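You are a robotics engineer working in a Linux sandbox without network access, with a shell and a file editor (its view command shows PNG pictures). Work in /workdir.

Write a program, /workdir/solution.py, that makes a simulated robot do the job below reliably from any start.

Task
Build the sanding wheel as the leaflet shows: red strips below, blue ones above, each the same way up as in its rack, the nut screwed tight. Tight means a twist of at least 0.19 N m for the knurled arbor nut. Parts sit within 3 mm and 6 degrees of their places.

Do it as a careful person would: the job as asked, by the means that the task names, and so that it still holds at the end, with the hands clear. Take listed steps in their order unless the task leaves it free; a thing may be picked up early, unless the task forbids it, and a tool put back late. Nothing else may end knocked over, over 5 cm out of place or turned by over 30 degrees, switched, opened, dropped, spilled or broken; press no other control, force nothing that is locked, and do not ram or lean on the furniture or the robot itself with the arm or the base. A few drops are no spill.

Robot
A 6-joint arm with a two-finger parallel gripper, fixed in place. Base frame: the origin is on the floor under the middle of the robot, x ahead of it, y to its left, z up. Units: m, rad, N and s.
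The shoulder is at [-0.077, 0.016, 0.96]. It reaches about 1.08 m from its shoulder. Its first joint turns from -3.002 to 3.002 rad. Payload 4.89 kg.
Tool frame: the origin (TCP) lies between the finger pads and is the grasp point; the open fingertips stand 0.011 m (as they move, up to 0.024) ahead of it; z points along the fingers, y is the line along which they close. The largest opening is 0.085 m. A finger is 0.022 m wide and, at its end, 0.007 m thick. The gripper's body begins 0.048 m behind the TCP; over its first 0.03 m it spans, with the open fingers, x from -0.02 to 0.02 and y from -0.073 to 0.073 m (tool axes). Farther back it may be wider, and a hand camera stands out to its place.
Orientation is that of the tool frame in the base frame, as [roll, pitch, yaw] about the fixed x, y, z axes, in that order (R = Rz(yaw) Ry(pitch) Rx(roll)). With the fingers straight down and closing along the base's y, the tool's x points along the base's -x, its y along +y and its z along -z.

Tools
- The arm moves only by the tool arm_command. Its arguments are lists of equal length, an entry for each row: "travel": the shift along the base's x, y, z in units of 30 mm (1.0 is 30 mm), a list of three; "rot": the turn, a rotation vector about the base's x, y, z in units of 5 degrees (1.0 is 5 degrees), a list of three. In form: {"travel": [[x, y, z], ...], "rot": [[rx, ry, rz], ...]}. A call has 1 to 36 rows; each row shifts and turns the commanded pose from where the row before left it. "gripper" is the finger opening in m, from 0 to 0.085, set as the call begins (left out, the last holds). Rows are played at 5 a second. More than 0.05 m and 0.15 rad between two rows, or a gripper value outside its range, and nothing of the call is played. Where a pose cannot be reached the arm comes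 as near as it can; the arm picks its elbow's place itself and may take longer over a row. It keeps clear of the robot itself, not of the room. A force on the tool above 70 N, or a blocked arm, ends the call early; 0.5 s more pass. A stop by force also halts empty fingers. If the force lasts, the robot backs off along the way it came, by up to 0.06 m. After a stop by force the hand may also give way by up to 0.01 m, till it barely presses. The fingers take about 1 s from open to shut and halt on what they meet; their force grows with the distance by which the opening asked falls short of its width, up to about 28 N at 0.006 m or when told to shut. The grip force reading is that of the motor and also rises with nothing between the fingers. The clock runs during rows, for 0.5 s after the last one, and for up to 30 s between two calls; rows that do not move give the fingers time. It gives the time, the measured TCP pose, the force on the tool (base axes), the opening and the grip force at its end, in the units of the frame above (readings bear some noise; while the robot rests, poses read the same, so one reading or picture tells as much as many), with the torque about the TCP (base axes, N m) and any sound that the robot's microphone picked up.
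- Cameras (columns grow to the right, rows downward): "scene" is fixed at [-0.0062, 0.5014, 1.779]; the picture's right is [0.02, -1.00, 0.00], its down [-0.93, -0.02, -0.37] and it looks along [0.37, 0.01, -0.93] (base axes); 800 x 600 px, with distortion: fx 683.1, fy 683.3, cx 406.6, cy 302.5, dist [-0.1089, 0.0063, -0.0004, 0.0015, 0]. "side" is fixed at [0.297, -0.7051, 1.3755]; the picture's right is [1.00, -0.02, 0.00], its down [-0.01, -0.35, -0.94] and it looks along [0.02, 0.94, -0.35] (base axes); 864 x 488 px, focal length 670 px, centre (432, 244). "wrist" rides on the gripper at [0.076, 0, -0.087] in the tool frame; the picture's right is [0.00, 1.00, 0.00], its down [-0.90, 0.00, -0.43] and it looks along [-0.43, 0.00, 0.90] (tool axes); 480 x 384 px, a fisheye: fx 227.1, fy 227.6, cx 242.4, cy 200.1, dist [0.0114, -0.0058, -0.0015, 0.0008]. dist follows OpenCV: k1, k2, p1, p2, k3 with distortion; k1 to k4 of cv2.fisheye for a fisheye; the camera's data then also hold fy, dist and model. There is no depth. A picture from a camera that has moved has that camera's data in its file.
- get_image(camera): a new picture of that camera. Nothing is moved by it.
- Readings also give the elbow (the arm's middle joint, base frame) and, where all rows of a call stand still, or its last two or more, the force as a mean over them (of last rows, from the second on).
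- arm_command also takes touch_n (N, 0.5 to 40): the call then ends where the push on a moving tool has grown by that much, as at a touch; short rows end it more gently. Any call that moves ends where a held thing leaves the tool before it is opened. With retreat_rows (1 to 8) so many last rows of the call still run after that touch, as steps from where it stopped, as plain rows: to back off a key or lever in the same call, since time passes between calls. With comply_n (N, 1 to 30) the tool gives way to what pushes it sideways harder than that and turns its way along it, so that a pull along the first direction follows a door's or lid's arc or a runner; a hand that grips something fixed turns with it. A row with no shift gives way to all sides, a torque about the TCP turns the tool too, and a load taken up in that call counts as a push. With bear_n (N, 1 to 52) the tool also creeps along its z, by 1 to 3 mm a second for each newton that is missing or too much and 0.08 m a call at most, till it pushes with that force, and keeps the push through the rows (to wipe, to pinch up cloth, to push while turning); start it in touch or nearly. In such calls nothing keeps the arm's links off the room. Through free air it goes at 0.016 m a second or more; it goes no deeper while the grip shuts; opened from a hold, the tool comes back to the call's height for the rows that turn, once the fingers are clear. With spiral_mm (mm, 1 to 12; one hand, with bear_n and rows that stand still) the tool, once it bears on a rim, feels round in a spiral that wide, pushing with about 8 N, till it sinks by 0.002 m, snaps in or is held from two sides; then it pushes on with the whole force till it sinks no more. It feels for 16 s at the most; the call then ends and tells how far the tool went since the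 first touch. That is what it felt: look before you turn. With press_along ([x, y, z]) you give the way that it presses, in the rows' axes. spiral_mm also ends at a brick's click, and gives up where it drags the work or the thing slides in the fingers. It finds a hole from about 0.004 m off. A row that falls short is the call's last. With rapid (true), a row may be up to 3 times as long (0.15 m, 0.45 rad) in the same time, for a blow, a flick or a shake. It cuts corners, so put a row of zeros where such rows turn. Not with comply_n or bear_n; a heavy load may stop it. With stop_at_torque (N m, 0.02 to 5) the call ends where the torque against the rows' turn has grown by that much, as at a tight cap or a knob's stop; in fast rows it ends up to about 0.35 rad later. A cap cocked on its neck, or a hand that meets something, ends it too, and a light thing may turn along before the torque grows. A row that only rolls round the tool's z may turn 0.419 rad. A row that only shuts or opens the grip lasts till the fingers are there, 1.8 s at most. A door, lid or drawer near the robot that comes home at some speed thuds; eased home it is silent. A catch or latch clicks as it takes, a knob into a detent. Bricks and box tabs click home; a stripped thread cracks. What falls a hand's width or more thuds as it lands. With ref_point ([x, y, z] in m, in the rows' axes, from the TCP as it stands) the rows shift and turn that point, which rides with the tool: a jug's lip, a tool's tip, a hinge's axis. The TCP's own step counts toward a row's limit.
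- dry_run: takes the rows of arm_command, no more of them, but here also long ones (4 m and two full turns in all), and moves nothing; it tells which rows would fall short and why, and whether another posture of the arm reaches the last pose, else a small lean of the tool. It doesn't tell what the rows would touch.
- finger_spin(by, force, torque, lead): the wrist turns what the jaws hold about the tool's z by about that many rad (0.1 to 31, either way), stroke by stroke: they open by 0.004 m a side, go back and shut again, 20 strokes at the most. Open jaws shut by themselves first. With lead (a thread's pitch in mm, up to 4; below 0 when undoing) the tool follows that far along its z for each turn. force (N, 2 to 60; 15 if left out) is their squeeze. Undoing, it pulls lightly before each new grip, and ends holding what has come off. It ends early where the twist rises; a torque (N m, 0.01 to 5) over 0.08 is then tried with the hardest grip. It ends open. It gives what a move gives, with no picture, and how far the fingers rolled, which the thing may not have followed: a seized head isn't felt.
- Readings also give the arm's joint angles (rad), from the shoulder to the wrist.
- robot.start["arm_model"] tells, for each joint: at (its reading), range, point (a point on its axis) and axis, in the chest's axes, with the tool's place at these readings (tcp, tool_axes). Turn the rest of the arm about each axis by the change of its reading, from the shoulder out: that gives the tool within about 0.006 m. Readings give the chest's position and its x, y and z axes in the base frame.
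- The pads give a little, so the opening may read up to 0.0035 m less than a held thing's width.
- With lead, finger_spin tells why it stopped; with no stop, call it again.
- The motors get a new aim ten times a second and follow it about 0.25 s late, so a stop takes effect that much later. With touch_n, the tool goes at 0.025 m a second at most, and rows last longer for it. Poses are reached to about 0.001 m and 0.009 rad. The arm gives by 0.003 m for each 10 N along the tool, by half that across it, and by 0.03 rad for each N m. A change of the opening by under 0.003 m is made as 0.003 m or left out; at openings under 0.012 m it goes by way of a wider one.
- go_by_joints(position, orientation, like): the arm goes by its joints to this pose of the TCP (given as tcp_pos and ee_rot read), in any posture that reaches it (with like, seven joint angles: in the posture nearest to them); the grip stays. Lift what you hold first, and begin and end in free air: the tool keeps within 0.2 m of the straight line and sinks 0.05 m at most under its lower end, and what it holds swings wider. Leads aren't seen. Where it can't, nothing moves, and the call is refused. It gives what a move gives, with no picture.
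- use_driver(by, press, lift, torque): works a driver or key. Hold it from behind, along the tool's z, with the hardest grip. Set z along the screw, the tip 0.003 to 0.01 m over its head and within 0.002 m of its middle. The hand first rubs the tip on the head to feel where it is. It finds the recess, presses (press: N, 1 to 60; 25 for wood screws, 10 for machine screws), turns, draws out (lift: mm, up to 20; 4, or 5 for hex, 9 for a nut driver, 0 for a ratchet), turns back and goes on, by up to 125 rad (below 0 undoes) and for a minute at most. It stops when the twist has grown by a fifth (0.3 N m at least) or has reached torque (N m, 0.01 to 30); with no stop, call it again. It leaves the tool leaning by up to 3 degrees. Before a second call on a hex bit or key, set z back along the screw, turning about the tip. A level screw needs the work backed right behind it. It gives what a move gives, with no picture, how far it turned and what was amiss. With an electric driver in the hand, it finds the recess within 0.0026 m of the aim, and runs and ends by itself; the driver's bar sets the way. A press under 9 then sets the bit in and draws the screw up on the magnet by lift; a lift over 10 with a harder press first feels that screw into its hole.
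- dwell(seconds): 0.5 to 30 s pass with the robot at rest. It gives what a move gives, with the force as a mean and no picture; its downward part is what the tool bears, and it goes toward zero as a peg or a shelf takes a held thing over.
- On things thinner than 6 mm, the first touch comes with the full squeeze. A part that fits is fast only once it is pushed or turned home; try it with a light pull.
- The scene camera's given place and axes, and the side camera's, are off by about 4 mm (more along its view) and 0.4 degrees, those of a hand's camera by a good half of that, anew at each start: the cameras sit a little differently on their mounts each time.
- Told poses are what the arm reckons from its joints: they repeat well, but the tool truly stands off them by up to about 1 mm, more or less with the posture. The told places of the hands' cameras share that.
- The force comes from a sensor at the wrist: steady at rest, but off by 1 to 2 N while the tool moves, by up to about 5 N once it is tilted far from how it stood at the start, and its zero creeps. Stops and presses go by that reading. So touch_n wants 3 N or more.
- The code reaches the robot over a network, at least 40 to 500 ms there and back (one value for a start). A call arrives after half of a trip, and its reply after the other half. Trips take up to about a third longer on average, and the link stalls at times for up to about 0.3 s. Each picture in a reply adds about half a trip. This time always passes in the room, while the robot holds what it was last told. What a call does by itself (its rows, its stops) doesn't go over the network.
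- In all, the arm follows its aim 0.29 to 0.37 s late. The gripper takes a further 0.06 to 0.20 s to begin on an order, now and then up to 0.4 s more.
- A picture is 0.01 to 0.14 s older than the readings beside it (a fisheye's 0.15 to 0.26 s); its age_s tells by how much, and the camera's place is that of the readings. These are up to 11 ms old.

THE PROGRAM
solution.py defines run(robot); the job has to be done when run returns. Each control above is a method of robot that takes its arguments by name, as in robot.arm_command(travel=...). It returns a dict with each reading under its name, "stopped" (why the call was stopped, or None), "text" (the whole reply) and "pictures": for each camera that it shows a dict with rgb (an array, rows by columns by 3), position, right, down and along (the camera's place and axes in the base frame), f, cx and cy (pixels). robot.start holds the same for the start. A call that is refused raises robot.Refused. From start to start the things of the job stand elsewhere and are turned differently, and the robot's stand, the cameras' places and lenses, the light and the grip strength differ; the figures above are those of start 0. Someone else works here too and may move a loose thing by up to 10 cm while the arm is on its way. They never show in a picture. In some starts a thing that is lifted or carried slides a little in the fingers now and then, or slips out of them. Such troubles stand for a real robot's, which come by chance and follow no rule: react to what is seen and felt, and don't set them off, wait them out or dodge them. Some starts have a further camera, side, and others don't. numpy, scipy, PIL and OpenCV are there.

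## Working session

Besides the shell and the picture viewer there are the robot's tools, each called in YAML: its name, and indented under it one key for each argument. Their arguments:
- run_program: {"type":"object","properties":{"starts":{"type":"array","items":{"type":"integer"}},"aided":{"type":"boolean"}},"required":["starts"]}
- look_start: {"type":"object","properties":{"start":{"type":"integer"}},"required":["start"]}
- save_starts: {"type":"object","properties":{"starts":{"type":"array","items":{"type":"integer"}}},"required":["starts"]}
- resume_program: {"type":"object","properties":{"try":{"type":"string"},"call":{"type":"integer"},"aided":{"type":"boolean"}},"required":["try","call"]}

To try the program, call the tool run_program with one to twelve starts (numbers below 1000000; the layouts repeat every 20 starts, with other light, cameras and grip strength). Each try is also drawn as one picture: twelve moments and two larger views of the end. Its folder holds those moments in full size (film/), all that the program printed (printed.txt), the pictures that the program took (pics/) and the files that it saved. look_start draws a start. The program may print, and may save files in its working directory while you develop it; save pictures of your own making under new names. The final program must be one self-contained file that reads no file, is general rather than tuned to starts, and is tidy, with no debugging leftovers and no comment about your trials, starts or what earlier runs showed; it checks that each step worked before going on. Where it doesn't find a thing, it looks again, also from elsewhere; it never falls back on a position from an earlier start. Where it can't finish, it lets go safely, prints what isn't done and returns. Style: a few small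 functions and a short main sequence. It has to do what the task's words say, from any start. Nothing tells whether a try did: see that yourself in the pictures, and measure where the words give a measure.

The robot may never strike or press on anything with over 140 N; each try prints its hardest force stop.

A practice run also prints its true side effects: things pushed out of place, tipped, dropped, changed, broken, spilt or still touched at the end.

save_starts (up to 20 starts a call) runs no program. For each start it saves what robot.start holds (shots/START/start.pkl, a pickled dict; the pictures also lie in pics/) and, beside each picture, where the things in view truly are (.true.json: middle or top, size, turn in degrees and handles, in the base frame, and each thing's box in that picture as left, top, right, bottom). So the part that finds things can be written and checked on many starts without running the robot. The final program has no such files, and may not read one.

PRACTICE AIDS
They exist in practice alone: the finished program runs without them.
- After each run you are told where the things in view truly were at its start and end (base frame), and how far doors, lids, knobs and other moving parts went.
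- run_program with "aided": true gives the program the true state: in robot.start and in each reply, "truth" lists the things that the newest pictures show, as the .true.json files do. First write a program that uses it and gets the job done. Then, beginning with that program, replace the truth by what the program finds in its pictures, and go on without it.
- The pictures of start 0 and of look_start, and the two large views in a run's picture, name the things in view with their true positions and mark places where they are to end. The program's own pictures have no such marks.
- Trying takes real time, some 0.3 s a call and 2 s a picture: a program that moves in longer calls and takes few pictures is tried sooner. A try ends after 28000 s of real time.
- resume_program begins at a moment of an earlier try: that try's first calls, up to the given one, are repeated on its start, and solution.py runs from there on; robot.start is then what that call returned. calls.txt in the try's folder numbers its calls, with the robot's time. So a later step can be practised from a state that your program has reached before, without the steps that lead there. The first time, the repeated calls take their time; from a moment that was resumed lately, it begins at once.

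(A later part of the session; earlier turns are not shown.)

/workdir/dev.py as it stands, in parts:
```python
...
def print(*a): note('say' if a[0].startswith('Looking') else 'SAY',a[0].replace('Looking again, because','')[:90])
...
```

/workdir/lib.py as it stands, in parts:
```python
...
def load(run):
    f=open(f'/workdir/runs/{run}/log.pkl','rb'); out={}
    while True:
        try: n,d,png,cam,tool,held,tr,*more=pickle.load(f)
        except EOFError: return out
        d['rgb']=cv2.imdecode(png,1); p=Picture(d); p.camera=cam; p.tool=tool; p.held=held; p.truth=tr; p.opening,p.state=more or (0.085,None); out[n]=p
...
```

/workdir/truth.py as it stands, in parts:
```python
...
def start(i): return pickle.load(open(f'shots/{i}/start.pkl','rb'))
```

View /workdir/v/c.png

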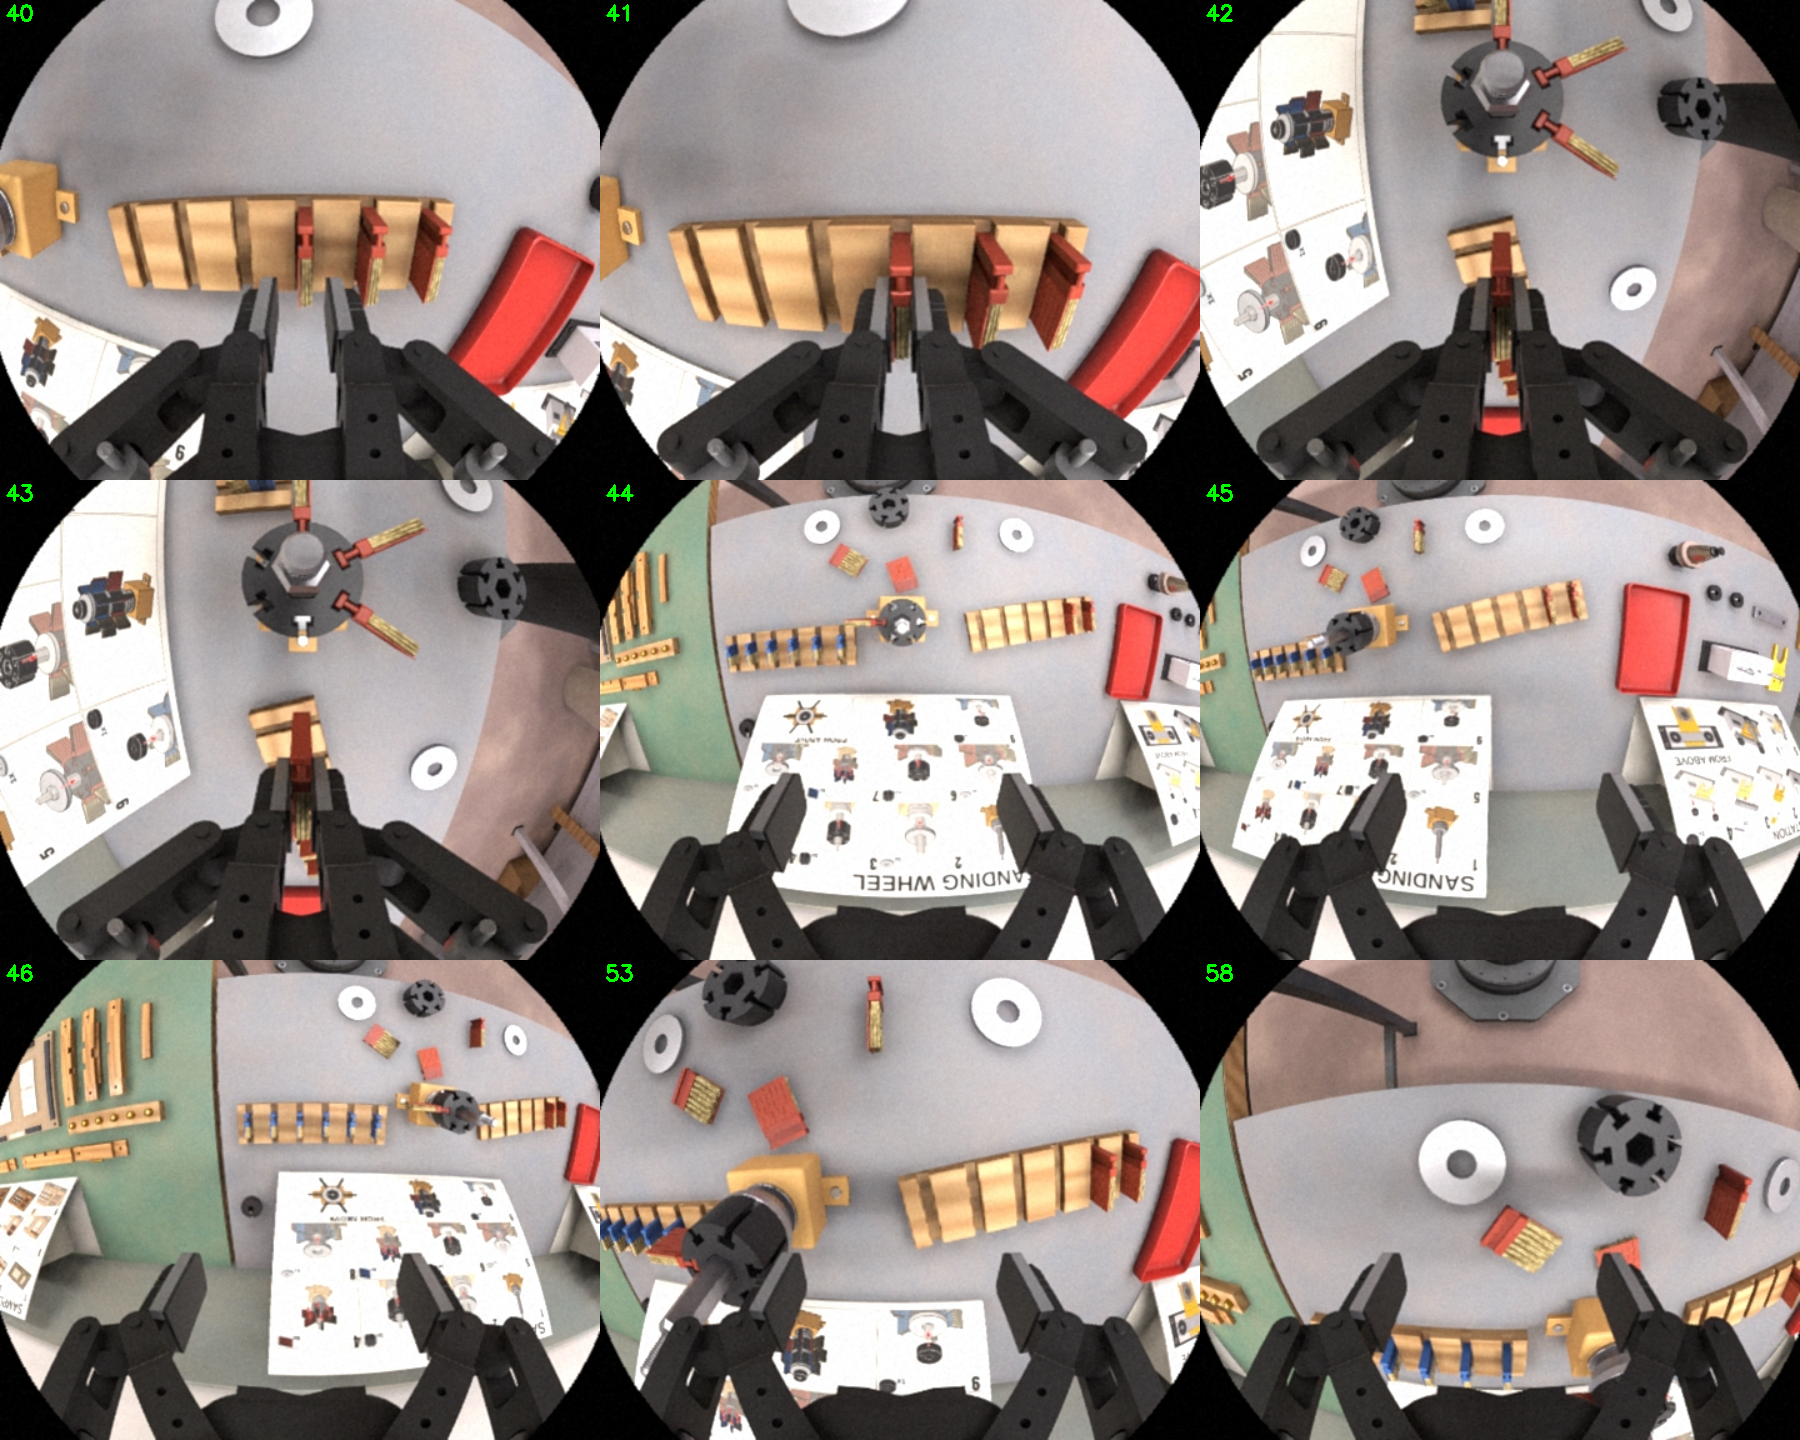

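View /workdir/v/d.png

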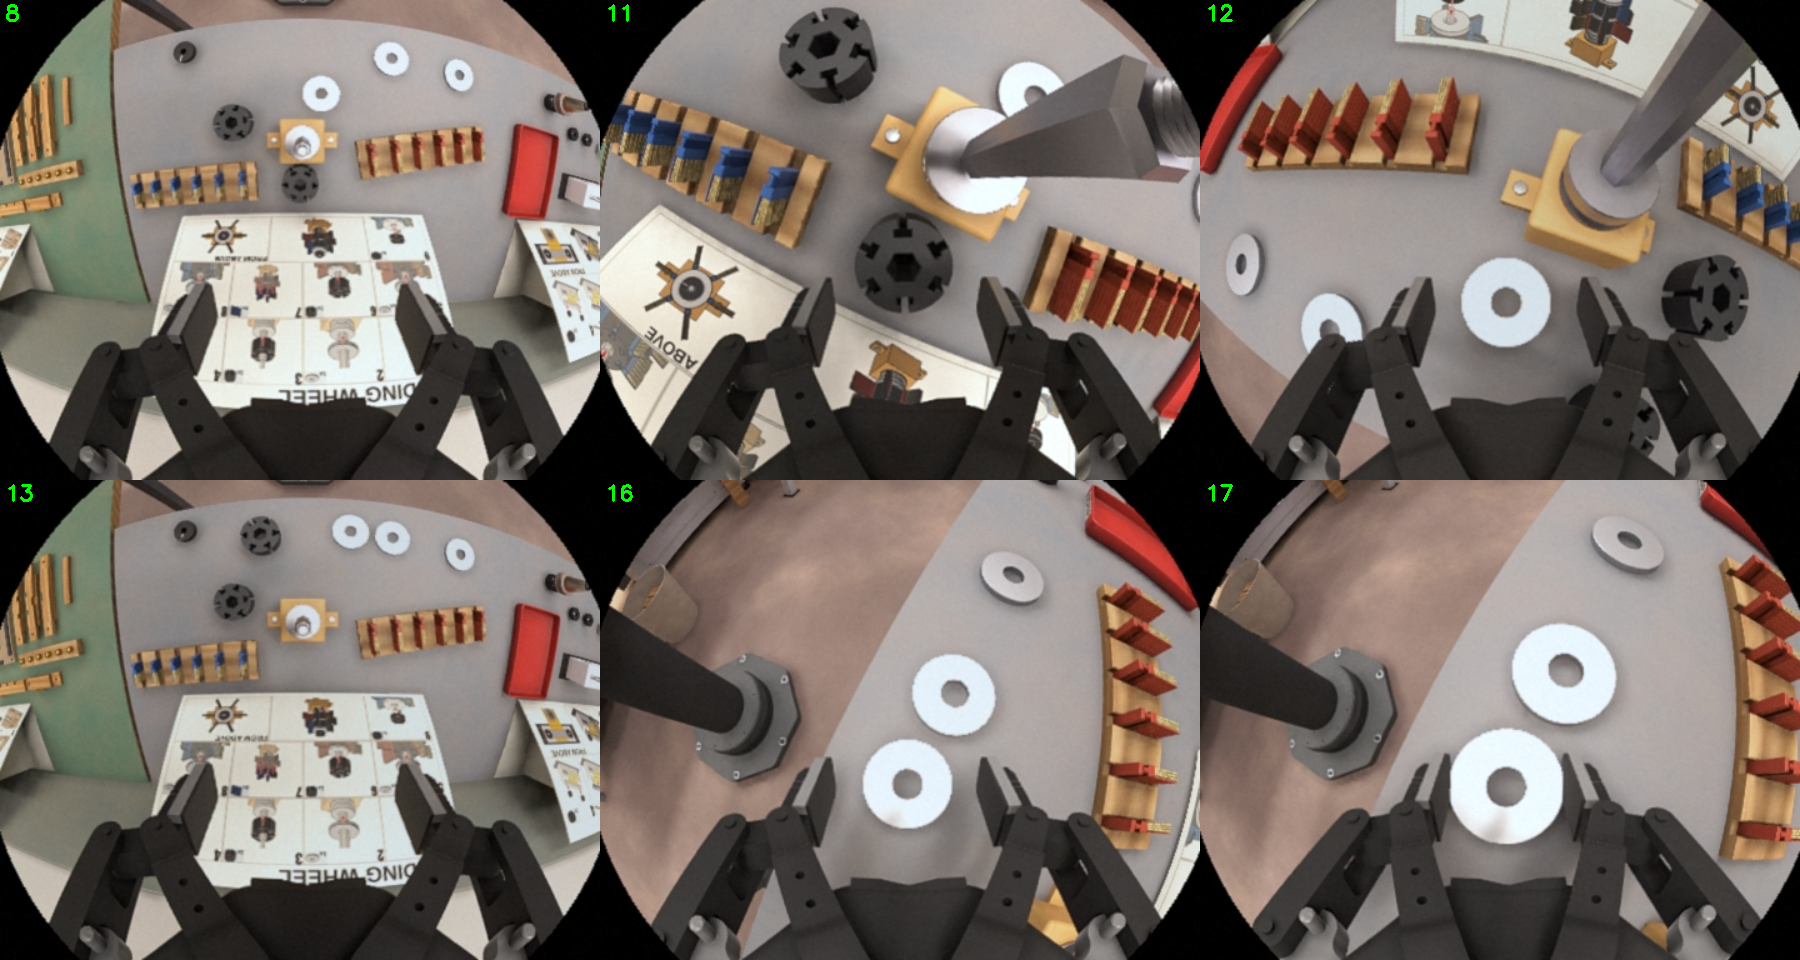

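```bash
cd /workdir && ls runs/041_start218/pics | grep wrist.png | sed -n 41,47p; awk '$1>=205 && $1<=270' runs/041_start218/calls.txt | tr '\n' ';' | cut -c1-2500; echo; cat dev.py; cat src/b_arm.py
```

```text
216_wrist.png
221_wrist.png
229_wrist.png
239_wrist.png
257_wrist.png
261_wrist.png
266_wrist.png
205 352.0 s arm_command;206 353.3 s arm_command;207 358.8 s arm_command;208 360.9 s arm_command;209 363.1 s arm_command;210 363.6 s dry_run;211 364.8 s arm_command;212 369.5 s arm_command;213 371.7 s arm_command;214 373.6 s arm_command;215 375.4 s arm_command;216 375.7 s dry_run;217 378.2 s arm_command;218 380.9 s arm_command;219 381.2 s get_image;220 381.7 s dry_run;221 382.9 s arm_command;222 385.8 s arm_command;223 386.1 s get_image;224 386.6 s dry_run;225 387.7 s arm_command;226 391.6 s arm_command;227 391.9 s get_image;228 393.6 s dry_run;229 394.8 s arm_command;230 397.1 s arm_command;231 397.4 s get_image;232 397.9 s dry_run;233 399.0 s arm_command;234 401.7 s arm_command;235 402.0 s get_image;236 402.5 s dry_run;237 403.6 s arm_command;238 406.4 s arm_command;239 406.6 s get_image;240 407.1 s dry_run;241 408.3 s arm_command;242 411.2 s arm_command;243 411.5 s get_image;244 412.1 s dry_run;245 413.2 s arm_command;246 416.3 s arm_command;247 416.6 s get_image;248 417.1 s dry_run;249 418.3 s arm_command;250 421.6 s arm_command;251 421.9 s get_image;252 425.1 s dry_run;253 426.2 s arm_command;254 430.0 s arm_command;255 430.2 s get_image;256 430.7 s dry_run;257 432.1 s arm_command;258 435.0 s arm_command;259 435.3 s get_image;260 435.8 s dry_run;261 437.1 s arm_command;262 439.6 s arm_command;263 439.9 s get_image;264 440.4 s dry_run;265 441.5 s arm_command;266 444.1 s arm_command;267 444.3 s get_image;268 452.9 s dry_run;269 454.0 s arm_command;270 456.4 s arm_command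;



# ---- dev
import pickle, os, builtins, warnings; warnings.simplefilter("ignore")
_B=[]
_init=Bench.__init__
def _binit(self,*a): _init(self,*a); _B.append(self)
Bench.__init__=_binit
_F=open('notes.txt','w'); _N=[0,0.0]; _P=open('log.pkl','wb')
def _fmt(v):
    if isinstance(v,np.ndarray) and v.shape==(4,4):
        return '[%.1f %.1f %.1f | %.1f %.1f %.1f]'%(*(v[:3,3]/MM),*Rotation.from_matrix(v[:3,:3]).as_euler('xyz',degrees=True))
    if isinstance(v,np.ndarray): return str(np.round(v,2).tolist())
    if isinstance(v,(float,np.floating)): return '%.3f'%v
    return str(v)
def note(*a):
    s='%5.0f p%d '%(_N[1],_N[0])+' '.join(map(_fmt,a)); _F.write(s+'\n'); _F.flush()
    if a[0].isupper() and a[0]!='STEP': builtins.print(s)
def print(*a): note('say' if a[0].startswith('Looking') else 'SAY',a[0].replace('Looking again, because','')[:90])
def keep(arm,picture,reply):
    _N[0]+=1; pickle.dump((_N[0],{k:v for k,v in picture.data.items() if k!='rgb'},cv2.imencode('.png',picture.data['rgb'])[1],picture.camera,picture.tool,arm.held and (arm.held.kind,arm.held.pose),reply.get('truth'),arm.width,_B and (_B[0].built,[(t.kind,t.pose) for t in _B[0].loose])),_P); _P.flush()
def trace(arm):
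    r=arm.reply; _N[1]=r['t']
    extra=[k[:40]+':'+str(r[k])[:100] for k in r if k not in KNOWN and not k.startswith('stopped')]
    if r['stopped'] or extra: note('  reply',(r['stopped'] or '')[:90],extra,'F',r['ft_force'],'w',r['width'])
KNOWN={'stopped', 'text', 't', 'tcp_pos', 'ee_rot', 'ft_force', 'mean force', 'moment', 'width', 'finger_force', 'joint angles', 'elbow', "joints allow a turn about the tool's z of", 'chest position', 'chest axes', 'truth', 'pictures'}


# ---------------------------------------------------------------- the arm

def fingertip(width):
    """How far the fingertips stand ahead of the TCP at this opening."""
    return 0.011 + 0.935 * (np.sqrt(0.0571 ** 2 - (width / 2 - 0.0049) ** 2) - 0.043)


def base_and_roll(T):
    """The angles of the arm's first and last joints at this tool pose."""
    x, y, _ = T[:3, 3] - 0.242 * T[:3, 2] - (0.06, 0, 0)
    base = np.arctan2(y, x) - np.arcsin(min(1, 0.134 / np.hypot(x, y)))
    link = np.cross(unit(base + np.pi / 2), T[:3, 2])
    return base, np.arctan2(np.cross(link, T[:3, 0]) @ T[:3, 2], link @ T[:3, 0])


def sweep(start, end):
    """Poses from start to end, turning the way round that the last joint allows."""
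    rough = np.subtract(*np.subtract(base_and_roll(end), base_and_roll(start)))
    spin = rough + wrap(yaw_of(end) - yaw_of(start) - rough)
    lean = turn_between(inv(end) @ flat(0, 0, 0, spin) @ start, np.eye(4))
    offset = end[:3, 3] - start[:3, 3]
    count = int(max(np.linalg.norm(offset) / 0.04, np.hypot(spin, np.linalg.norm(lean)) / 0.13) + 1)
    poses = [flat(0, 0, 0, s * spin) @ start @ pose(turn=s * lean) for s in np.linspace(0, 1, count + 1)]
    for k, T in enumerate(poses):
        T[:3, 3] = start[:3, 3] + offset * k / count
    return poses


def rows_along(poses):
    return np.array([np.r_[B[:3, 3] - A[:3, 3], turn_between(A, B)] for A, B in zip(poses, poses[1:])])


def as_arguments(rows):
    return {"travel": (rows[:, :3] / 0.03).tolist(), "rot": (rows[:, 3:] / (5 * DEG)).tolist()}


class Arm:
    STEP = np.repeat([MM, DEG / 2], 3)  # the arm takes its aim in these steps

    def __init__(self, robot):
        self.robot, self.reply = robot, robot.start
        tool = pose(self.reply["tcp_pos"])
        tool[:3, :3] = Rotation.from_matrix(np.transpose(self.reply["arm_model"]["tool_axes"])).as_matrix()
        self.mount = inv(tool) @ camera_pose(self.reply["pictures"]["wrist"])
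        self.correction = np.eye(4)
        self.bias = np.zeros(3)  # how far from where they are seen the slots are felt to be
        self.held = None  # a thing with its pose in the tool frame

    @property
    def tool(self):
        T = pose(self.reply["tcp_pos"])
        T[:3, :3] = Rotation.from_euler("xyz", self.reply["ee_rot"]).as_matrix()
        return T

    @property
    def carried(self):
        return self.tool @ self.held.pose

    @property
    def width(self):
        return self.reply["width"]

    def look(self):
        reply = self.robot.get_image(camera="wrist")
        picture = Picture(reply["pictures"]["wrist"], self.correction)
        picture.tool, picture.opening = camera_pose(picture.data) @ inv(self.mount), self.width
        keep(self, picture, reply)  #dbg
        return picture

    def play(self, rows, rest=2, **options):
        """Plays rows of (shift, turn); tells whether they ran to their end."""
        rows = np.vstack([np.reshape(rows, (-1, 6)), np.zeros((rest, 6))])
        for first in range(0, len(rows), 36):
            self.reply = self.robot.arm_command(**as_arguments(rows[first:first + 36]), **options)
            trace(self)  #dbg
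            if self.held and self.width < span(self.held.kind, self.held.pose) - 0.005:
                kind, self.held = self.held.kind, None
                raise Trouble(f"the {kind} part is not in the fingers")
            if self.held and "thud" in str(self.reply.get("heard")):
                raise Trouble("something has fallen")
            if self.reply["stopped"] or "out of reach" in self.reply["text"]:
                return False
        return True

    def reaches(self, poses):
        rows = rows_along([poses[round(k)] for k in np.linspace(0, len(poses) - 1, min(len(poses), 37))])
        return "every row is in reach" in self.robot.dry_run(**as_arguments(rows))["text"]

    def move(self, change, step=0.03, **options):
        """Shifts and turns by whole steps, along a straight line."""
        change = np.round(change / self.STEP) * self.STEP
        count = int(max(np.linalg.norm(change[:3]) / step, np.linalg.norm(change[3:]) / 0.13) + 0.999) or 1
        return self.play([change / count] * count, **options)

    def go(self, target, **options):
        return self.move(rows_along([self.tool, target])[0], **options)

    def rise(self, height, **options):
        return self.move(np.r_[0, 0, height, 0, 0, 0], **options)

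    def grip(self, width):
        self.play([], rest=3, gripper=width)
```

```bash
cd /workdir && ls runs/041_start218/pics | grep wrist.png | head -3; grep get_image runs/041_start218/calls.txt | sed -n 40,46p; awk '$1>=172 && $1<=220' runs/041_start218/calls.txt | tr '\n' ';' | cut -c1-2500; echo; ls *.py *.sh | tr '\n' ' ' | cut -c1-1500; echo; ls runs | grep -E "^03[5-7]" | head -20; head -c 1500 runs/037*/notes.txt
```

```text
000_wrist.png
002_wrist.png
005_wrist.png
182 310.5 s get_image
186 317.6 s get_image
194 329.2 s get_image
203 347.5 s get_image
219 381.2 s get_image
223 386.1 s get_image
227 391.9 s get_image
172 296.3 s arm_command;173 296.6 s get_image;174 298.4 s arm_command;175 300.4 s arm_command;176 302.1 s arm_command;177 302.4 s get_image;178 302.9 s dry_run;179 303.3 s dry_run;180 304.4 s arm_command;181 310.2 s arm_command;182 310.5 s get_image;183 312.4 s arm_command;184 315.3 s arm_command;185 317.2 s arm_command;186 317.6 s get_image;187 319.4 s arm_command;188 319.9 s dry_run;189 321.2 s arm_command;190 325.1 s arm_command;191 325.4 s dry_run;192 327.0 s arm_command;193 328.9 s arm_command;194 329.2 s get_image;195 331.2 s arm_command;196 333.7 s arm_command;197 335.1 s arm_command;198 341.3 s arm_command;199 343.6 s arm_command;200 343.9 s dry_run;201 345.1 s arm_command;202 347.2 s arm_command;203 347.5 s get_image;204 349.4 s arm_command;205 352.0 s arm_command;206 353.3 s arm_command;207 358.8 s arm_command;208 360.9 s arm_command;209 363.1 s arm_command;210 363.6 s dry_run;211 364.8 s arm_command;212 369.5 s arm_command;213 371.7 s arm_command;214 373.6 s arm_command;215 375.4 s arm_command;216 375.7 s dry_run;217 378.2 s arm_command;218 380.9 s arm_command;219 381.2 s get_image;220 381.7 s dry_run;

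an.sh body.py build.sh chk.py dev.py devlib.py drop.py e1.py e2.py e3.py e4.py e5.py e6.py e7.py e70.py e71.py e72.py e73.py e74.py e8.py e9.py ed.py exp.py exp_head.py final_039.py fitdev.py geo.py lib.py m1.py mkdrop.sh mkexp.py mkres.py mont.py nt.sh old016.py solution.py t1.py t10.py t11.py t12.py t13.py t14.py t15.py t16.py t17.py t18.py t19.py t2.py t20.py t21.py t22.py t23.py t24.py t25.py t26.py t27.py t28.py t29.py t3.py t30.py t31.py t32.py t33.py t34.py t35.py t36.py t37.py t38.py t39.py t4.py t40.py t41.py t42.py t43.py t44.py t45.py t46.py t47.py t48.py t49.py t5.py t50.py t51.py t52.py t53.py t54.py t55.py t56.py t57.py t58.py t59.py t6.py t60.py t61.py t62.py t63.py t64.py t65.py t66.py t7.py t70.py t71.py t72.py t73.py t74.py t75.py t76.py t77.py t78.py t79.py t8.py t80.py t81.py t82.py t83.py t84.py t85.py t86.py t9.py truth.py vw.py 

035_start108
035_start115
035_start120
035_start121
035_start122
035_start123
035_start124
035_start125
035_start126
035_start127
036_start120
036_start121
036_start128
036_start129
036_start130
036_start131
037_start130
  786 p1 skew [6.75, 2.25, 2.25, 0.75, 2.75, -2.75]
  806 p2 skew [-1.12, 1.88, 2.38, 1.38, 1.88, -2.12]
  822 p5 ring nut 1.703 [181.4 -154.6 18.5 | 0.0 0.0 0.0]
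  822 p5 STEP 17 nut
  828 p5 take nut [181.4 -154.6 18.5 | 0.0 0.0 0.0] [181.4 -154.6 25.9 | -180.0 0.0 -118.8] 0.012
  828 p6 refit nut 0.820 [1.2 -1.2 0.0 | 0.0 0.0 0.0]
  834 p7 held nut 0.898 [-0.0 -0.6 -0.2 | 0.0 0.0 0.0]
  836 p7 rooms [3, 3, 3, 3, 3, 3, 3, 3, 3, 3, 3, 3, 2, 2, 2, 2, 2, 2, 2, 2, 2, 2, 2, -1000]
  840 p8 held nut 0.755 [-0.0 0.1 -0.5 | 0.0 0.0 0.0]
  844 p8   reply stopped in row 9: the force on the tool changed by as much as was asked; the commanded pos [] F [-1.1, 0.2, 0.7] w 0.035
  844 p8 lower nut [-0.3 0.5 9.6 | -0.2 0.0 -0.0]
  848 p9 on arbor nut 1.045 0.942 [0.2 0.6 8.2 | 0.0 0.0 0.0]
  851 p10 on arbor nut 1.066 0.928 [-0.1 0.6 8.3 | 0.0 0.0 0.0]
  853 p10 spin None 18.326 [-0.7 -1.1 11.4 | -179.6 0.6 111.7]
  926 p11 on arbor nut 1.132 0.958 [0.1 -0.1 4.5 | 0.0 0.0 0.0]
  928 p11 spin None 15.708 [-1.1 -0.3 8.6 | -179.4 0.6 112.2]
  999 p12 on arbor nut 1.019 0.997 [-0.1 0.2 1.1 | 0.0 0.0 0.0]
 1001 p12 spin the twist at the wrist rose to the torque asked for 3.473 [-0.7 -0.0 6.9 | -179.6 0.8 -104.8]
 1042 p13 on arbor nut 1.028 0.940 [-0.2 -0.2 0.2 | 0.0 0.0 0.0]
 1055 p16 still in -0.060
 1055 p16 still in 0.405
 1055 p16 still in 0.456
 1055 p16 still in 0.174
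 1055 p16 still in 0.517
 1055 p16 still in 0.527
 1055 p16 still in 0.397
 1055 p16 still in 0.455
 1055 p16 still in 0.
```

```bash
cd /workdir && cat src/d_room.py
```

```text
# ---------------------------------------------------------------- room for the hand
# A solid is a list of planes that close it in from the sides and from above.

TABLE_TOP = np.array([[0, 0, 1, -TABLE]])


def block(T, x0, x1, y0, y1, top):
    return np.array([[-1, 0, 0, x0], [1, 0, 0, -x1], [0, -1, 0, y0], [0, 1, 0, -y1], [0, 0, 1, T[2, 3] - top]]) @ inv(T)


def post(T, radius, top):
    sides = [np.r_[unit(a), -unit(a) @ T[:3, 3] - radius] for a in np.arange(16) * np.pi / 8]
    return np.vstack(sides + [[0, 0, 1, -top]])


def grown(solids, margin):
    return [solid - (0, 0, 0, margin) for solid in solids]


@functools.cache
def hand_points(width):
    """Points on the hand, in the tool frame; each row of the table is a level z, an x range and a y range."""
    tip, half = fingertip(width) / MM, width / 2 / MM
    widest = 61 + 0.3 * half
    shapes = [[(tip, -11, 11, half, half + 7), (tip - 5, -11, 11, half, half + 7),
               (tip - 7, -11, 11, half, half + 14), (tip - 26, -11, 11, half, half + 16),
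               (tip - 38, -14, 14, half, half + 31), (-66, -16, 16, 0, widest), (-92, -16, 16, 0, widest)],
              [(tip - 38, -20, 20, half, half + 12), (-48, -20, 20, 0, 28), (-84, -20, 20, 0, 42)],
              [(-81, -62, 99, 0, 17), (-120, -62, 99, 0, 17)]]
    points = [tuple(point) for z in range(-84, -180, -12) for point in arc(38.5, z, 24)[:, :3] / MM]
    for shape in map(np.array, shapes):
        for z in np.union1d(shape[:, 0], np.arange(shape[-1, 0], shape[0, 0], 8)):
            x0, x1, y0, y1 = (np.interp(-z, -shape[:, 0], column) for column in shape.T[1:])
            points += [(x, side * y, z) for x in np.linspace(x0, x1, int(x1 - x0) // 16 + 2)
                       for y in np.linspace(y0, y1, int(y1 - y0) // 15 + 2) for side in (-1, 1)]
    return np.unique(points, axis=0) * MM


def gap(points, solids):
    return np.min([(points @ solid[:, :3].T + solid[:, 3]).max(1) for solid in solids], axis=0)


def first_hit(eye, rays, solids):
    """How many times its length each ray goes from the eye before it meets a solid, up to 2."""
    nearest = np.full(rays.shape[:-1], 2, np.float32)
    for solid in solids:
        slopes = np.tensordot(np.float32(solid[:, :3]), np.float32(rays), (1, -1))
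        crossings = (-np.float32(solid @ np.r_[eye, 1]) / (slopes.T + 1e-9)).T
        enters, leaves = np.where(slopes < 0, crossings, 0).max(0), np.where(slopes < 0, 2, crossings).min(0)
        nearest = np.where(enters < leaves, np.minimum(enters, nearest), nearest)
    return nearest


def clearance(T, hand, solids):
    """The least gap between the solids and the hand or the wrist at the tool pose T."""
    wrist, axis = T[:3, 3] - 0.242 * T[:3, 2], unit(base_and_roll(T)[0] + np.pi / 2)
    link = np.cross(axis, T[:3, 2])
    link /= np.linalg.norm(link)
    joints = wrist + np.array([-0.02 * link, 0.05 * T[:3, 2], 0.1 * link, 0.1 * link - 0.127 * axis])
    return min(gap(apply(T, hand), solids).min(), gap(joints, solids).min() - 0.06)


def solid_of(thing, closed=False):
    """The solid of a thing with all that is under it, unless it is to be closed from below."""
    sides = np.array([unit(yaw_of(thing.pose) + k * np.pi / 8) for k in range(16)]
                     + [(0, 0, 1)] + [(0, 0, -1)] * closed)
    return np.column_stack([sides, -(points_of(thing) @ sides.T).max(0)])


def span(kind, T):
    """The width between the fingers of a thing with the pose T in the tool frame."""
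    return 2 * RADIUS[kind] if kind in RADIUS else np.abs(T[1, :3]) @ size_of(kind)


def hand_round(kind, T):
    """The points of the hand when it is open round such a thing."""
    return hand_points(round(span(kind, T) + SLACK, 3))


def rating(T, hand, solids):
    """How good a tool pose is; above zero, the hand is clear and the last joint within its range."""
    roll = abs(base_and_roll(T)[1])
    return min(clearance(T, hand, solids) - 0.002, 0.012) * (1 - 0.1 * roll) if roll < 171 * DEG else -1


def grasp_pose(thing, heading, tilt):
    """A strip is taken with the camera over its head, a ring from any side."""
    if thing.kind not in RADIUS:
        return thing.pose @ downward((0.0235, 0, -0.006), np.pi, tilt * DEG) @ pose((0, 0, -0.013))
    depth = {"disc": 0.0068, "hub": 0.016, "nut": 0.0155}[thing.kind]
    tips = thing.pose[:3, 3] - (0, 0, depth - (PAD_PLACE[tilt] + 0.011) * np.sin(tilt * DEG))
    return downward(tips, heading, tilt * DEG) @ pose((-PAD_PLACE[tilt], 0, -fingertip(2 * RADIUS[thing.kind])))


def grasps(thing, solids, tilts):
    """The clear tool poses for taking an upright thing, the best first."""
    ways = itertools.product(np.arange(0, 360 if thing.kind in RADIUS else 1, 4) * DEG, tilts)
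    poses = [grasp_pose(thing, *way) for way in ways]
    hand = hand_round(thing.kind, inv(poses[0]) @ thing.pose)
    solids = [solid for solid in solids if gap(thing.pose[None, :3, 3], [solid])[0] < 0.35]
    ratings = [rating(T, hand, solids) for T in poses]
    return [poses[k] for k in np.argsort(ratings)[::-1] if ratings[k] > 0]


def above(level, T, kind, held):
    """Whether the hand at T, shut on the thing or open round it, keeps above a level and points down enough."""
    hand = np.vstack([hand_round(kind, held), hand_points(round(span(kind, held), 3))])
    return T[2, 2] < -0.45 and apply(T, hand)[:, 2].min() > level


def ways_down(kind, held):
    """How a thing held so can be put on the table without the hand touching it."""
    spin = flat(0, 0, 0, -np.arctan2(held[1, 1], held[1, 0]) * (kind in RADIUS))
    return [rest @ spin for rest in rests(kind) if above(0.0006, rest @ spin @ inv(held), kind, held)]


def uprightness(kind, T):
    return abs(T[2, 2]) if kind in REVERSIBLE else T[2, 2]


def rough_grasps(thing, solids):
    """The clear tool poses for taking a fallen thing; first those that let it be put down most nearly upright."""
    kind, found = thing.kind, []
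    cells = np.array(list(itertools.product(np.linspace(-0.5, 0.5, 9), repeat=3)))
    cells *= (0, 0, 1) if kind in RADIUS else 1
    core = apply(middle_of(kind), np.unique(cells, axis=0) * size_of(kind))
    axes = [unit(k * np.pi / 6) for k in range(12)] if kind in RADIUS else np.vstack([np.eye(3), -np.eye(3)])
    for axis in [axis for axis in np.array(axes) @ thing.pose[:3, :3].T if abs(axis[2]) < 0.6]:
        heading = np.arctan2(axis[1], axis[0]) + np.pi / 2
        frame = downward(thing.middle, heading) @ pose(turn=(-np.arcsin(axis[2]), 0, 0))
        tip = fingertip(span(kind, inv(frame) @ thing.pose))
        for tilt, x, z in itertools.product(range(-45, 61, 15), range(-21, 22, 7), np.arange(-7, 13, 1.5)):
            T = frame @ pose((x * MM, 0, -z * MM), (0, tilt * DEG, 0)) @ pose((0, 0, 0.005 - tip))
            held = inv(T) @ thing.pose
            points = apply(held, core)
            bite = np.minimum(0.011 - np.abs(points[:, 0]), tip - points[:, 2]).max()
            for rest in ways_down(kind, held)[:1] if bite > 0.003 and above(TABLE + 0.001, T, kind, held) else []:
                room, lean = rating(T, hand_round(kind, held), solids) + 0.002, max(T[2, 2], (rest @ inv(held))[2, 2])
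                ease = min(room, 0.005) + min(bite, 0.006) - 0.004 * lean - 1e-4 * abs(x)
                found += [(uprightness(kind, rest) + ease, T)] * int(room > 0)
    return [T for _, T in sorted(found, key=lambda entry: -entry[0])]


def is_handy(thing, solids):
    """Whether a thing can be taken for the wheel or, if it has fallen, be turned nearer to upright."""
    kind = thing.kind
    if thing.upright:
        return bool(grasps(thing, solids, [TILT[kind]]))
    rests_after = [ways_down(kind, inv(T) @ thing.pose)[0] for T in rough_grasps(thing, grown(solids, 0.004))[:1]]
    return any(uprightness(kind, rest) > uprightness(kind, thing.pose) + 0.5 for rest in rests_after)


def routes(start, end, hand, solids, detour):
    """Ways that go up or down, across as low as is clear, and to the end; some turn the hand at the detour's place."""
    solids = solids + [TABLE_TOP]
    least = min(0.012, *(clearance(at_height(T, 1.3), hand, solids) - 0.002 for T in (start, end)))
    for turn_at, lowest in itertools.product(([], [end], [start]), (max, min)):
        stops = [start] + [at_point(T, detour) for T in turn_at] + [end]
        for z in np.arange(lowest(start[2, 3], end[2, 3]), 1.16, 0.012):
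            level = [at_height(T, z) for T in stops]
            across = [T for A, B in zip(level, level[1:]) for T in sweep(A, B)]
            if all(clearance(T, hand, solids) > least for T in across):
                yield sweep(start, level[0]), across + sweep(level[-1], end)
                break
```

```bash
cd /workdir && cp solution.py final_041.py && rm -rf src_041 && cp -r src src_041 && cat > solution.py <<'E'
def run(robot):
    print(robot.start["text"][:900])
    for cam in ("wrist", "scene"):
        r = robot.get_image(camera=cam)
E
cat mkres.py | head -40
```

```text
# usage: mkres.py RUN n  -> solution.py that goes on from the state at picture n of RUN
import sys,base64
exec(open('/workdir/lib.py').read())
run_=sys.argv[1]; L=load(run_); p=L[int(sys.argv[2])]; C=camera_pose(p.data); b=set_state(bench_of(run_,L),p)
S=dict(mount=inv(p.tool)@C,correction=inv(C)@p.camera,arbor=b.arbor,places=[(t.kind,t.pose) for t in b.places],built=b.built,loose=p.state[1],fixed=b.fixed,beyond=b.beyond,table=b.table,held=p.held)
def plain(v):
    if isinstance(v,np.ndarray): return ('A',v.tolist())
    if isinstance(v,(list,tuple)): return [plain(x) for x in v]
    return v
head=f'''
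_S={ {k:plain(v) for k,v in S.items()} }
def _un(v): return np.array(v[1]) if isinstance(v,tuple) else [_un(x) for x in v] if isinstance(v,list) else v
def run(robot):
    S={{k:_un(v) for k,v in _S.items()}}
    arm=Arm.__new__(Arm); arm.robot,arm.reply=robot,robot.start
    arm.bias=np.zeros(3); arm.mount,arm.correction,arm.held=S['mount'],S['correction'],S['held'] and Thing(*S['held'])
    b=Bench(S['arbor']); b.places=[Thing(*t) for t in S['places']]; b.loose=[Thing(*t) for t in S['loose']]
    b.built,b.fixed,b.beyond,b.table=S['built'],S['fixed'],S['beyond'],S['table']
    try:
        arm.play([],rest=1); {sys.argv[3] if len(sys.argv)>3 else 'pass'}; build(arm,b); inspect(arm,b); print('The wheel is built')
    except Trouble as t: print('Not done '+str(t))
    stand_clear(arm,b)
'''
src=''.join(open(f).read() for f in sorted(glob.glob('/workdir/src/[a-z]_*.py')))
open('solution.py','w').write(src+open('dev.py').read()+head)
```

resume_program:
  try: "041_start218"
  call: 212

```text
start 218: the program ran to its end; ended at 371 s after 2 calls; force stops 0; side effects: sander long is still touched; picture: runs/042_start218/film.png
truly, at the start (base frame, m): flange disc middle [0.563, 0.134, 0.744], turned 174.0 degrees; flange disc middle [0.475, 0.265, 0.744], turned -148.0 degrees; flange disc middle [0.47, -0.03, 0.744], turned -20.0 degrees; slotted hub middle [0.572, -0.05, 0.758], turned 32.0 degrees; long sanding strip middle [0.588, 0.397, 0.763], turned 14.0 degrees; long sanding strip middle [0.598, 0.36, 0.763], turned 14.0 degrees; long sanding strip middle [0.607, 0.323, 0.763], turned 14.0 degrees; long sanding strip middle [0.616, 0.286, 0.763], turned 14.0 degrees; long sanding strip middle [0.626, 0.249, 0.763], turned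 14.0 degrees; long sanding strip middle [0.635, 0.212, 0.763], turned 14.0 degrees; slotted hub middle [0.451, 0.071, 0.758], turned 44.0 degrees; short sanding strip middle [0.66, 0.0, 0.763], turned 0.0 degrees; short sanding strip middle [0.66, -0.038, 0.763], turned 0.0 degrees; short sanding strip middle [0.66, -0.076, 0.763], turned 0.0 degrees; short sanding strip middle [0.66, -0.114, 0.763], turned 0.0 degrees; short sanding strip middle [0.66, -0.152, 0.763], turned 0.0 degrees
truly, at the end (base frame, m): flange disc middle [0.62, 0.09, 0.814], turned -7.0 degrees; flange disc middle [0.475, 0.265, 0.744], turned -148.0 degrees; flange disc middle [0.47, -0.03, 0.744], turned -20.0 degrees; slotted hub middle [0.62, 0.09, 0.836], turned 31.0 degrees; long sanding strip middle [0.589, 0.396, 0.763], turned 14.0 degrees; long sanding strip middle [0.598, 0.359, 0.763], turned 14.0 degrees; long sanding strip middle [0.49, 0.17, 0.779], turned 0.0 degrees; long sanding strip middle [0.554, 0.09, 0.744], turned -160.0 degrees; long sanding strip middle [0.528, 0.01, 0.744], turned 56.0 degrees; long sanding strip middle [0.62, 0.047, 0.835], turned -89.0 degrees; slotted hub middle [0.451, 0.071, 0.758], turned 44.0 degrees; short sanding strip middle [0.66, 0.0, 0.763], turned 0.0 degrees; short sanding strip middle [0.66, -0.038, 0.763], turned 0.0 degrees; short sanding strip middle [0.66, -0.076, 0.763], turned 0.0 degrees; short sanding strip middle [0.66, -0.114, 0.763], turned 0.0 degrees; short sanding strip middle [0.66, -0.152, 0.763], turned 0.0 degrees
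t: 369.5
tcp_pos: [0.4886, 0.17, 0.8011]
ee_rot: [-3.142, 0.0, -3.14]
ft_force: [0.1, 0.1, -0.2]
mean force: [0.6, 0.24, -0.55]
moment: [-0.03, 0.03, 0.03]
width: 0.0081
finger_force: 21.0
joint angles: [0.082, 0.288, 0.0, 2.257, 2.545, 1.571, 0.08]
elbow: [0.18, 0.017, 1.3672]
joints allow a turn about the tool's z of: [2.967, -3.142]
chest position: [-0.0001, 0.0002, 0.96]
chest axes: [[1.0, 0.0, 0.0], [0.0, 1.0, 0.0], [0.0, 0.0, 1.0]]
```

resume_program:
  try: "041_start218"
  call: 209

```text
start 218: the program ran to its end; ended at 364 s after 2 calls; force stops 0; side effects: sander long is still touched; picture: runs/043_start218/film.png
truly, at the start (base frame, m): flange disc middle [0.563, 0.134, 0.744], turned 174.0 degrees; flange disc middle [0.475, 0.265, 0.744], turned -148.0 degrees; flange disc middle [0.47, -0.03, 0.744], turned -20.0 degrees; slotted hub middle [0.572, -0.05, 0.758], turned 32.0 degrees; long sanding strip middle [0.588, 0.397, 0.763], turned 14.0 degrees; long sanding strip middle [0.598, 0.36, 0.763], turned 14.0 degrees; long sanding strip middle [0.607, 0.323, 0.763], turned 14.0 degrees; long sanding strip middle [0.616, 0.286, 0.763], turned 14.0 degrees; long sanding strip middle [0.626, 0.249, 0.763], turned 14.0 degrees; long sanding strip middle [0.635, 0.212, 0.763], turned 14.0 degrees; slotted hub middle [0.451, 0.071, 0.758], turned 44.0 degrees; short sanding strip middle [0.66, 0.0, 0.763], turned 0.0 degrees; short sanding strip middle [0.66, -0.038, 0.763], turned 0.0 degrees; short sanding strip middle [0.66, -0.076, 0.763], turned 0.0 degrees; short sanding strip middle [0.66, -0.114, 0.763], turned 0.0 degrees; short sanding strip middle [0.66, -0.152, 0.763], turned 0.0 degrees
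truly, at the end (base frame, m): flange disc middle [0.62, 0.09, 0.814], turned -7.0 degrees; flange disc middle [0.475, 0.265, 0.744], turned -148.0 degrees; flange disc middle [0.47, -0.03, 0.744], turned -20.0 degrees; slotted hub middle [0.62, 0.09, 0.836], turned 31.0 degrees; long sanding strip middle [0.589, 0.396, 0.763], turned 14.0 degrees; long sanding strip middle [0.598, 0.359, 0.763], turned 14.0 degrees; long sanding strip middle [0.621, 0.135, 0.917], turned 89.0 degrees; long sanding strip middle [0.554, 0.09, 0.744], turned -160.0 degrees; long sanding strip middle [0.528, 0.01, 0.744], turned 56.0 degrees; long sanding strip middle [0.62, 0.047, 0.835], turned -89.0 degrees; slotted hub middle [0.451, 0.071, 0.758], turned 44.0 degrees; short sanding strip middle [0.66, 0.0, 0.763], turned 0.0 degrees; short sanding strip middle [0.66, -0.038, 0.763], turned 0.0 degrees; short sanding strip middle [0.66, -0.076, 0.763], turned 0.0 degrees; short sanding strip middle [0.66, -0.114, 0.763], turned 0.0 degrees; short sanding strip middle [0.66, -0.152, 0.763], turned 0.0 degrees
t: 363.1
tcp_pos: [0.6207, 0.1338, 0.9398]
ee_rot: [3.138, -0.009, -1.581]
ft_force: [0.1, 0.0, -0.3]
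mean force: [-0.08, 0.08, -0.16]
moment: [0.0, 0.01, 0.01]
width: 0.0081
finger_force: 21.3
joint angles: [0.003, 0.279, 0.0, 1.787, 2.063, 1.58, -1.557]
elbow: [0.1769, 0.0069, 1.369]
joints allow a turn about the tool's z of: [4.538, -1.396]
chest position: [-0.0001, 0.0002, 0.96]
chest axes: [[1.0, 0.0, 0.0], [0.0, 1.0, 0.0], [0.0, 0.0, 1.0]]
```

resume_program:
  try: "041_start218"
  call: 207

```text
start 218: the program ran to its end; ended at 360 s after 2 calls; force stops 0; side effects: sander long is still touched; picture: runs/044_start218/film.png
truly, at the start (base frame, m): flange disc middle [0.563, 0.134, 0.744], turned 174.0 degrees; flange disc middle [0.475, 0.265, 0.744], turned -148.0 degrees; flange disc middle [0.47, -0.03, 0.744], turned -20.0 degrees; slotted hub middle [0.572, -0.05, 0.758], turned 32.0 degrees; long sanding strip middle [0.588, 0.397, 0.763], turned 14.0 degrees; long sanding strip middle [0.598, 0.36, 0.763], turned 14.0 degrees; long sanding strip middle [0.607, 0.323, 0.763], turned 14.0 degrees; long sanding strip middle [0.616, 0.286, 0.763], turned 14.0 degrees; long sanding strip middle [0.626, 0.249, 0.763], turned 14.0 degrees; long sanding strip middle [0.635, 0.212, 0.763], turned 14.0 degrees; slotted hub middle [0.451, 0.071, 0.758], turned 44.0 degrees; short sanding strip middle [0.66, 0.0, 0.763], turned 0.0 degrees; short sanding strip middle [0.66, -0.038, 0.763], turned 0.0 degrees; short sanding strip middle [0.66, -0.076, 0.763], turned 0.0 degrees; short sanding strip middle [0.66, -0.114, 0.763], turned 0.0 degrees; short sanding strip middle [0.66, -0.152, 0.763], turned 0.0 degrees
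truly, at the end (base frame, m): flange disc middle [0.62, 0.09, 0.814], turned -7.0 degrees; flange disc middle [0.475, 0.265, 0.744], turned -148.0 degrees; flange disc middle [0.47, -0.03, 0.744], turned -20.0 degrees; slotted hub middle [0.62, 0.09, 0.836], turned 29.0 degrees; long sanding strip middle [0.589, 0.396, 0.763], turned 14.0 degrees; long sanding strip middle [0.598, 0.359, 0.763], turned 14.0 degrees; long sanding strip middle [0.621, 0.135, 0.86], turned 89.0 degrees; long sanding strip middle [0.583, 0.112, 0.835], turned 149.0 degrees; long sanding strip middle [0.583, 0.069, 0.835], turned -151.0 degrees; long sanding strip middle [0.62, 0.047, 0.835], turned -91.0 degrees; slotted hub middle [0.451, 0.071, 0.758], turned 44.0 degrees; short sanding strip middle [0.66, 0.0, 0.763], turned 0.0 degrees; short sanding strip middle [0.66, -0.038, 0.763], turned 0.0 degrees; short sanding strip middle [0.66, -0.076, 0.763], turned 0.0 degrees; short sanding strip middle [0.66, -0.114, 0.763], turned 0.0 degrees; short sanding strip middle [0.66, -0.152, 0.763], turned 0.0 degrees
t: 358.8
tcp_pos: [0.6209, 0.1336, 0.8828]
ee_rot: [3.138, -0.007, -1.581]
ft_force: [0.1, 0.4, 0.7]
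mean force: [-0.33, 0.82, 5.68]
moment: [-0.05, -0.03, 0.04]
width: 0.0081
finger_force: 21.3
joint angles: [0.002, 0.353, 0.0, 1.855, 2.206, 1.578, -1.559]
elbow: [0.2069, 0.0069, 1.359]
joints allow a turn about the tool's z of: [4.538, -1.396]
the tool went since the first touch: [-0.0012, 0.0018, -0.009]
chest position: [-0.0001, 0.0002, 0.96]
chest axes: [[1.0, 0.0, 0.0], [0.0, 1.0, 0.0], [0.0, 0.0, 1.0]]
stopped in row 2: it sank and bears again, or is held from two sides; the commanded pose is now the measured one
```

resume_program:
  try: "041_start218"
  call: 208

```text
start 218: the program ran to its end; ended at 362 s after 2 calls; force stops 0; side effects: sander long is still touched; picture: runs/045_start218/film.png
truly, at the start (base frame, m): flange disc middle [0.563, 0.134, 0.744], turned 174.0 degrees; flange disc middle [0.475, 0.265, 0.744], turned -148.0 degrees; flange disc middle [0.47, -0.03, 0.744], turned -20.0 degrees; slotted hub middle [0.572, -0.05, 0.758], turned 32.0 degrees; long sanding strip middle [0.588, 0.397, 0.763], turned 14.0 degrees; long sanding strip middle [0.598, 0.36, 0.763], turned 14.0 degrees; long sanding strip middle [0.607, 0.323, 0.763], turned 14.0 degrees; long sanding strip middle [0.616, 0.286, 0.763], turned 14.0 degrees; long sanding strip middle [0.626, 0.249, 0.763], turned 14.0 degrees; long sanding strip middle [0.635, 0.212, 0.763], turned 14.0 degrees; slotted hub middle [0.451, 0.071, 0.758], turned 44.0 degrees; short sanding strip middle [0.66, 0.0, 0.763], turned 0.0 degrees; short sanding strip middle [0.66, -0.038, 0.763], turned 0.0 degrees; short sanding strip middle [0.66, -0.076, 0.763], turned 0.0 degrees; short sanding strip middle [0.66, -0.114, 0.763], turned 0.0 degrees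; short sanding strip middle [0.66, -0.152, 0.763], turned 0.0 degrees
truly, at the end (base frame, m): flange disc middle [0.62, 0.09, 0.814], turned -7.0 degrees; flange disc middle [0.475, 0.265, 0.744], turned -148.0 degrees; flange disc middle [0.47, -0.03, 0.744], turned -20.0 degrees; slotted hub middle [0.62, 0.09, 0.853], turned 29.0 degrees; long sanding strip middle [0.589, 0.396, 0.763], turned 14.0 degrees; long sanding strip middle [0.598, 0.359, 0.763], turned 14.0 degrees; long sanding strip middle [0.621, 0.135, 0.878], turned 89.0 degrees; long sanding strip middle [0.583, 0.112, 0.835], turned 149.0 degrees; long sanding strip middle [0.583, 0.069, 0.834], turned -151.0 degrees; long sanding strip middle [0.62, 0.048, 0.835], turned -91.0 degrees; slotted hub middle [0.451, 0.071, 0.758], turned 44.0 degrees; short sanding strip middle [0.66, 0.0, 0.763], turned 0.0 degrees; short sanding strip middle [0.66, -0.038, 0.763], turned 0.0 degrees; short sanding strip middle [0.66, -0.076, 0.763], turned 0.0 degrees; short sanding strip middle [0.66, -0.114, 0.763], turned 0.0 degrees; short sanding strip middle [0.66, -0.152, 0.763], turned 0.0 degrees
t: 360.9
tcp_pos: [0.6205, 0.1337, 0.9003]
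ee_rot: [3.138, -0.007, -1.581]
ft_force: [-0.2, -0.2, -0.9]
mean force: [-0.29, 0.04, -1.15]
moment: [0.06, -0.02, 0.01]
width: 0.0081
finger_force: 21.3
joint angles: [0.002, 0.328, 0.0, 1.838, 2.162, 1.578, -1.559]
elbow: [0.1969, 0.0069, 1.362]
joints allow a turn about the tool's z of: [4.538, -1.396]
chest position: [-0.0001, 0.0002, 0.96]
chest axes: [[1.0, 0.0, 0.0], [0.0, 1.0, 0.0], [0.0, 0.0, 1.0]]
```

```bash
cd /workdir && cp final_041.py solution.py && grep -n -A32 "^def examine" solution.py | tail -32; sed -n '/^def enter_slot/,/^def straighten/p' src/f_moves.py | grep -n dbg; grep -c "did not go into" runs/0[34]*/notes.txt runs/039*/printed.txt | grep -v ":0"; python3 - <<'E'
exec(open('/workdir/lib.py').read())
L=load('040_start144'); t=L[30].truth; print([x for x in t if 'strip' in str(x)][0])
E
python3 - <<'E'
import cv2,numpy as np,glob
fs=sorted(glob.glob('/workdir/runs/041_start218/pics/*_wrist.png'))
T=[cv2.resize(cv2.imread(fs[k])[170:310,205:280],None,fx=4,fy=4,interpolation=cv2.INTER_CUBIC) for k in (36,37,41,42,43)]
cv2.imwrite('/workdir/v/b.png',np.hstack(T))
E
```

```text
1153-    """Looks closely at a point from several sides, and lists the part if it lies there or sits on the wheel."""
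1154-    (x, y, z), spots = apply(inv(bench.arbor), point), []
1155-    for dx, dy in ((-0.095, 0.05), (0, -0.03), (0.095, 0.05), (0, 0.1)):
1156-        spots += [spot for spot in ((x + dx, y + dy, z + rise) for rise in (0.09, 0.13, 0.17, 0.21))
1157-                  if rating(overview(bench.arbor, *spot), hand_points(0.085), bench.solids()) > 0.009][:1]
1158-    pictures, place = look_from(arm, bench, spots), bench.places[bench.built]
1159-    if not pictures:
1160-        return
1161-    T = bench.find_fitted(pictures, place) if place.kind == kind and np.hypot(x, y) < 0.07 else None
1162-    thing = how_it_lies([bench.view(p, kind) for p in pictures], kind, point) if T is None else Thing(kind, T)
1163-    if T is not None and T[2, 3] < place.pose[2, 3] + SEATED[kind]:
1164-        bench.built += 1
1165-    elif thing and bench.over_support(np.vstack([points_of(thing), thing.middle])).min() < 0.012:
1166-        bench.loose.append(thing)
1167-
1168-
1169-def survey(arm, bench):
1170-    """Looks the bench over from three places; for what is missing then, from more and from near by."""
1171-    bench.pictures = []
1172-    for spots in (FIRST_VIEWS, MORE_VIEWS):
1173-        bench.pictures += look_from(arm, bench, spots)
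1174-        if bench.pictures and (bench.places or bench.read_layout()):
1175-            bench.read_rings()
1176-            bench.recount()
1177-            if not any(map(bench.missing, HEIGHT)):
1178-                return
1179-    if not (bench.places and bench.pictures):
1180-        raise Trouble("the racks or the leaflet were not found")
1181-    for kind in filter(bench.missing, HEIGHT):
1182-        for point in [*bench.clues(kind), bench.places[bench.built].middle]:
1183-            if bench.missing(kind):
1184-                examine(arm, bench, kind, point)
10:    note("aim", inv(target) @ arm.carried)  #dbg
13:        note("spiral", inv(target) @ arm.carried)  #dbg
runs/030_start56/notes.txt:1
runs/033_start111/notes.txt:1
{'name': 'long sanding strip', 'centre': [0.235, 0.68, 0.763], 'size': [0.05, 0.008, 0.035], 'yaw': 48.0, 'tilt': 0, 'foot_top_z': [0.746, 0.781]}
```

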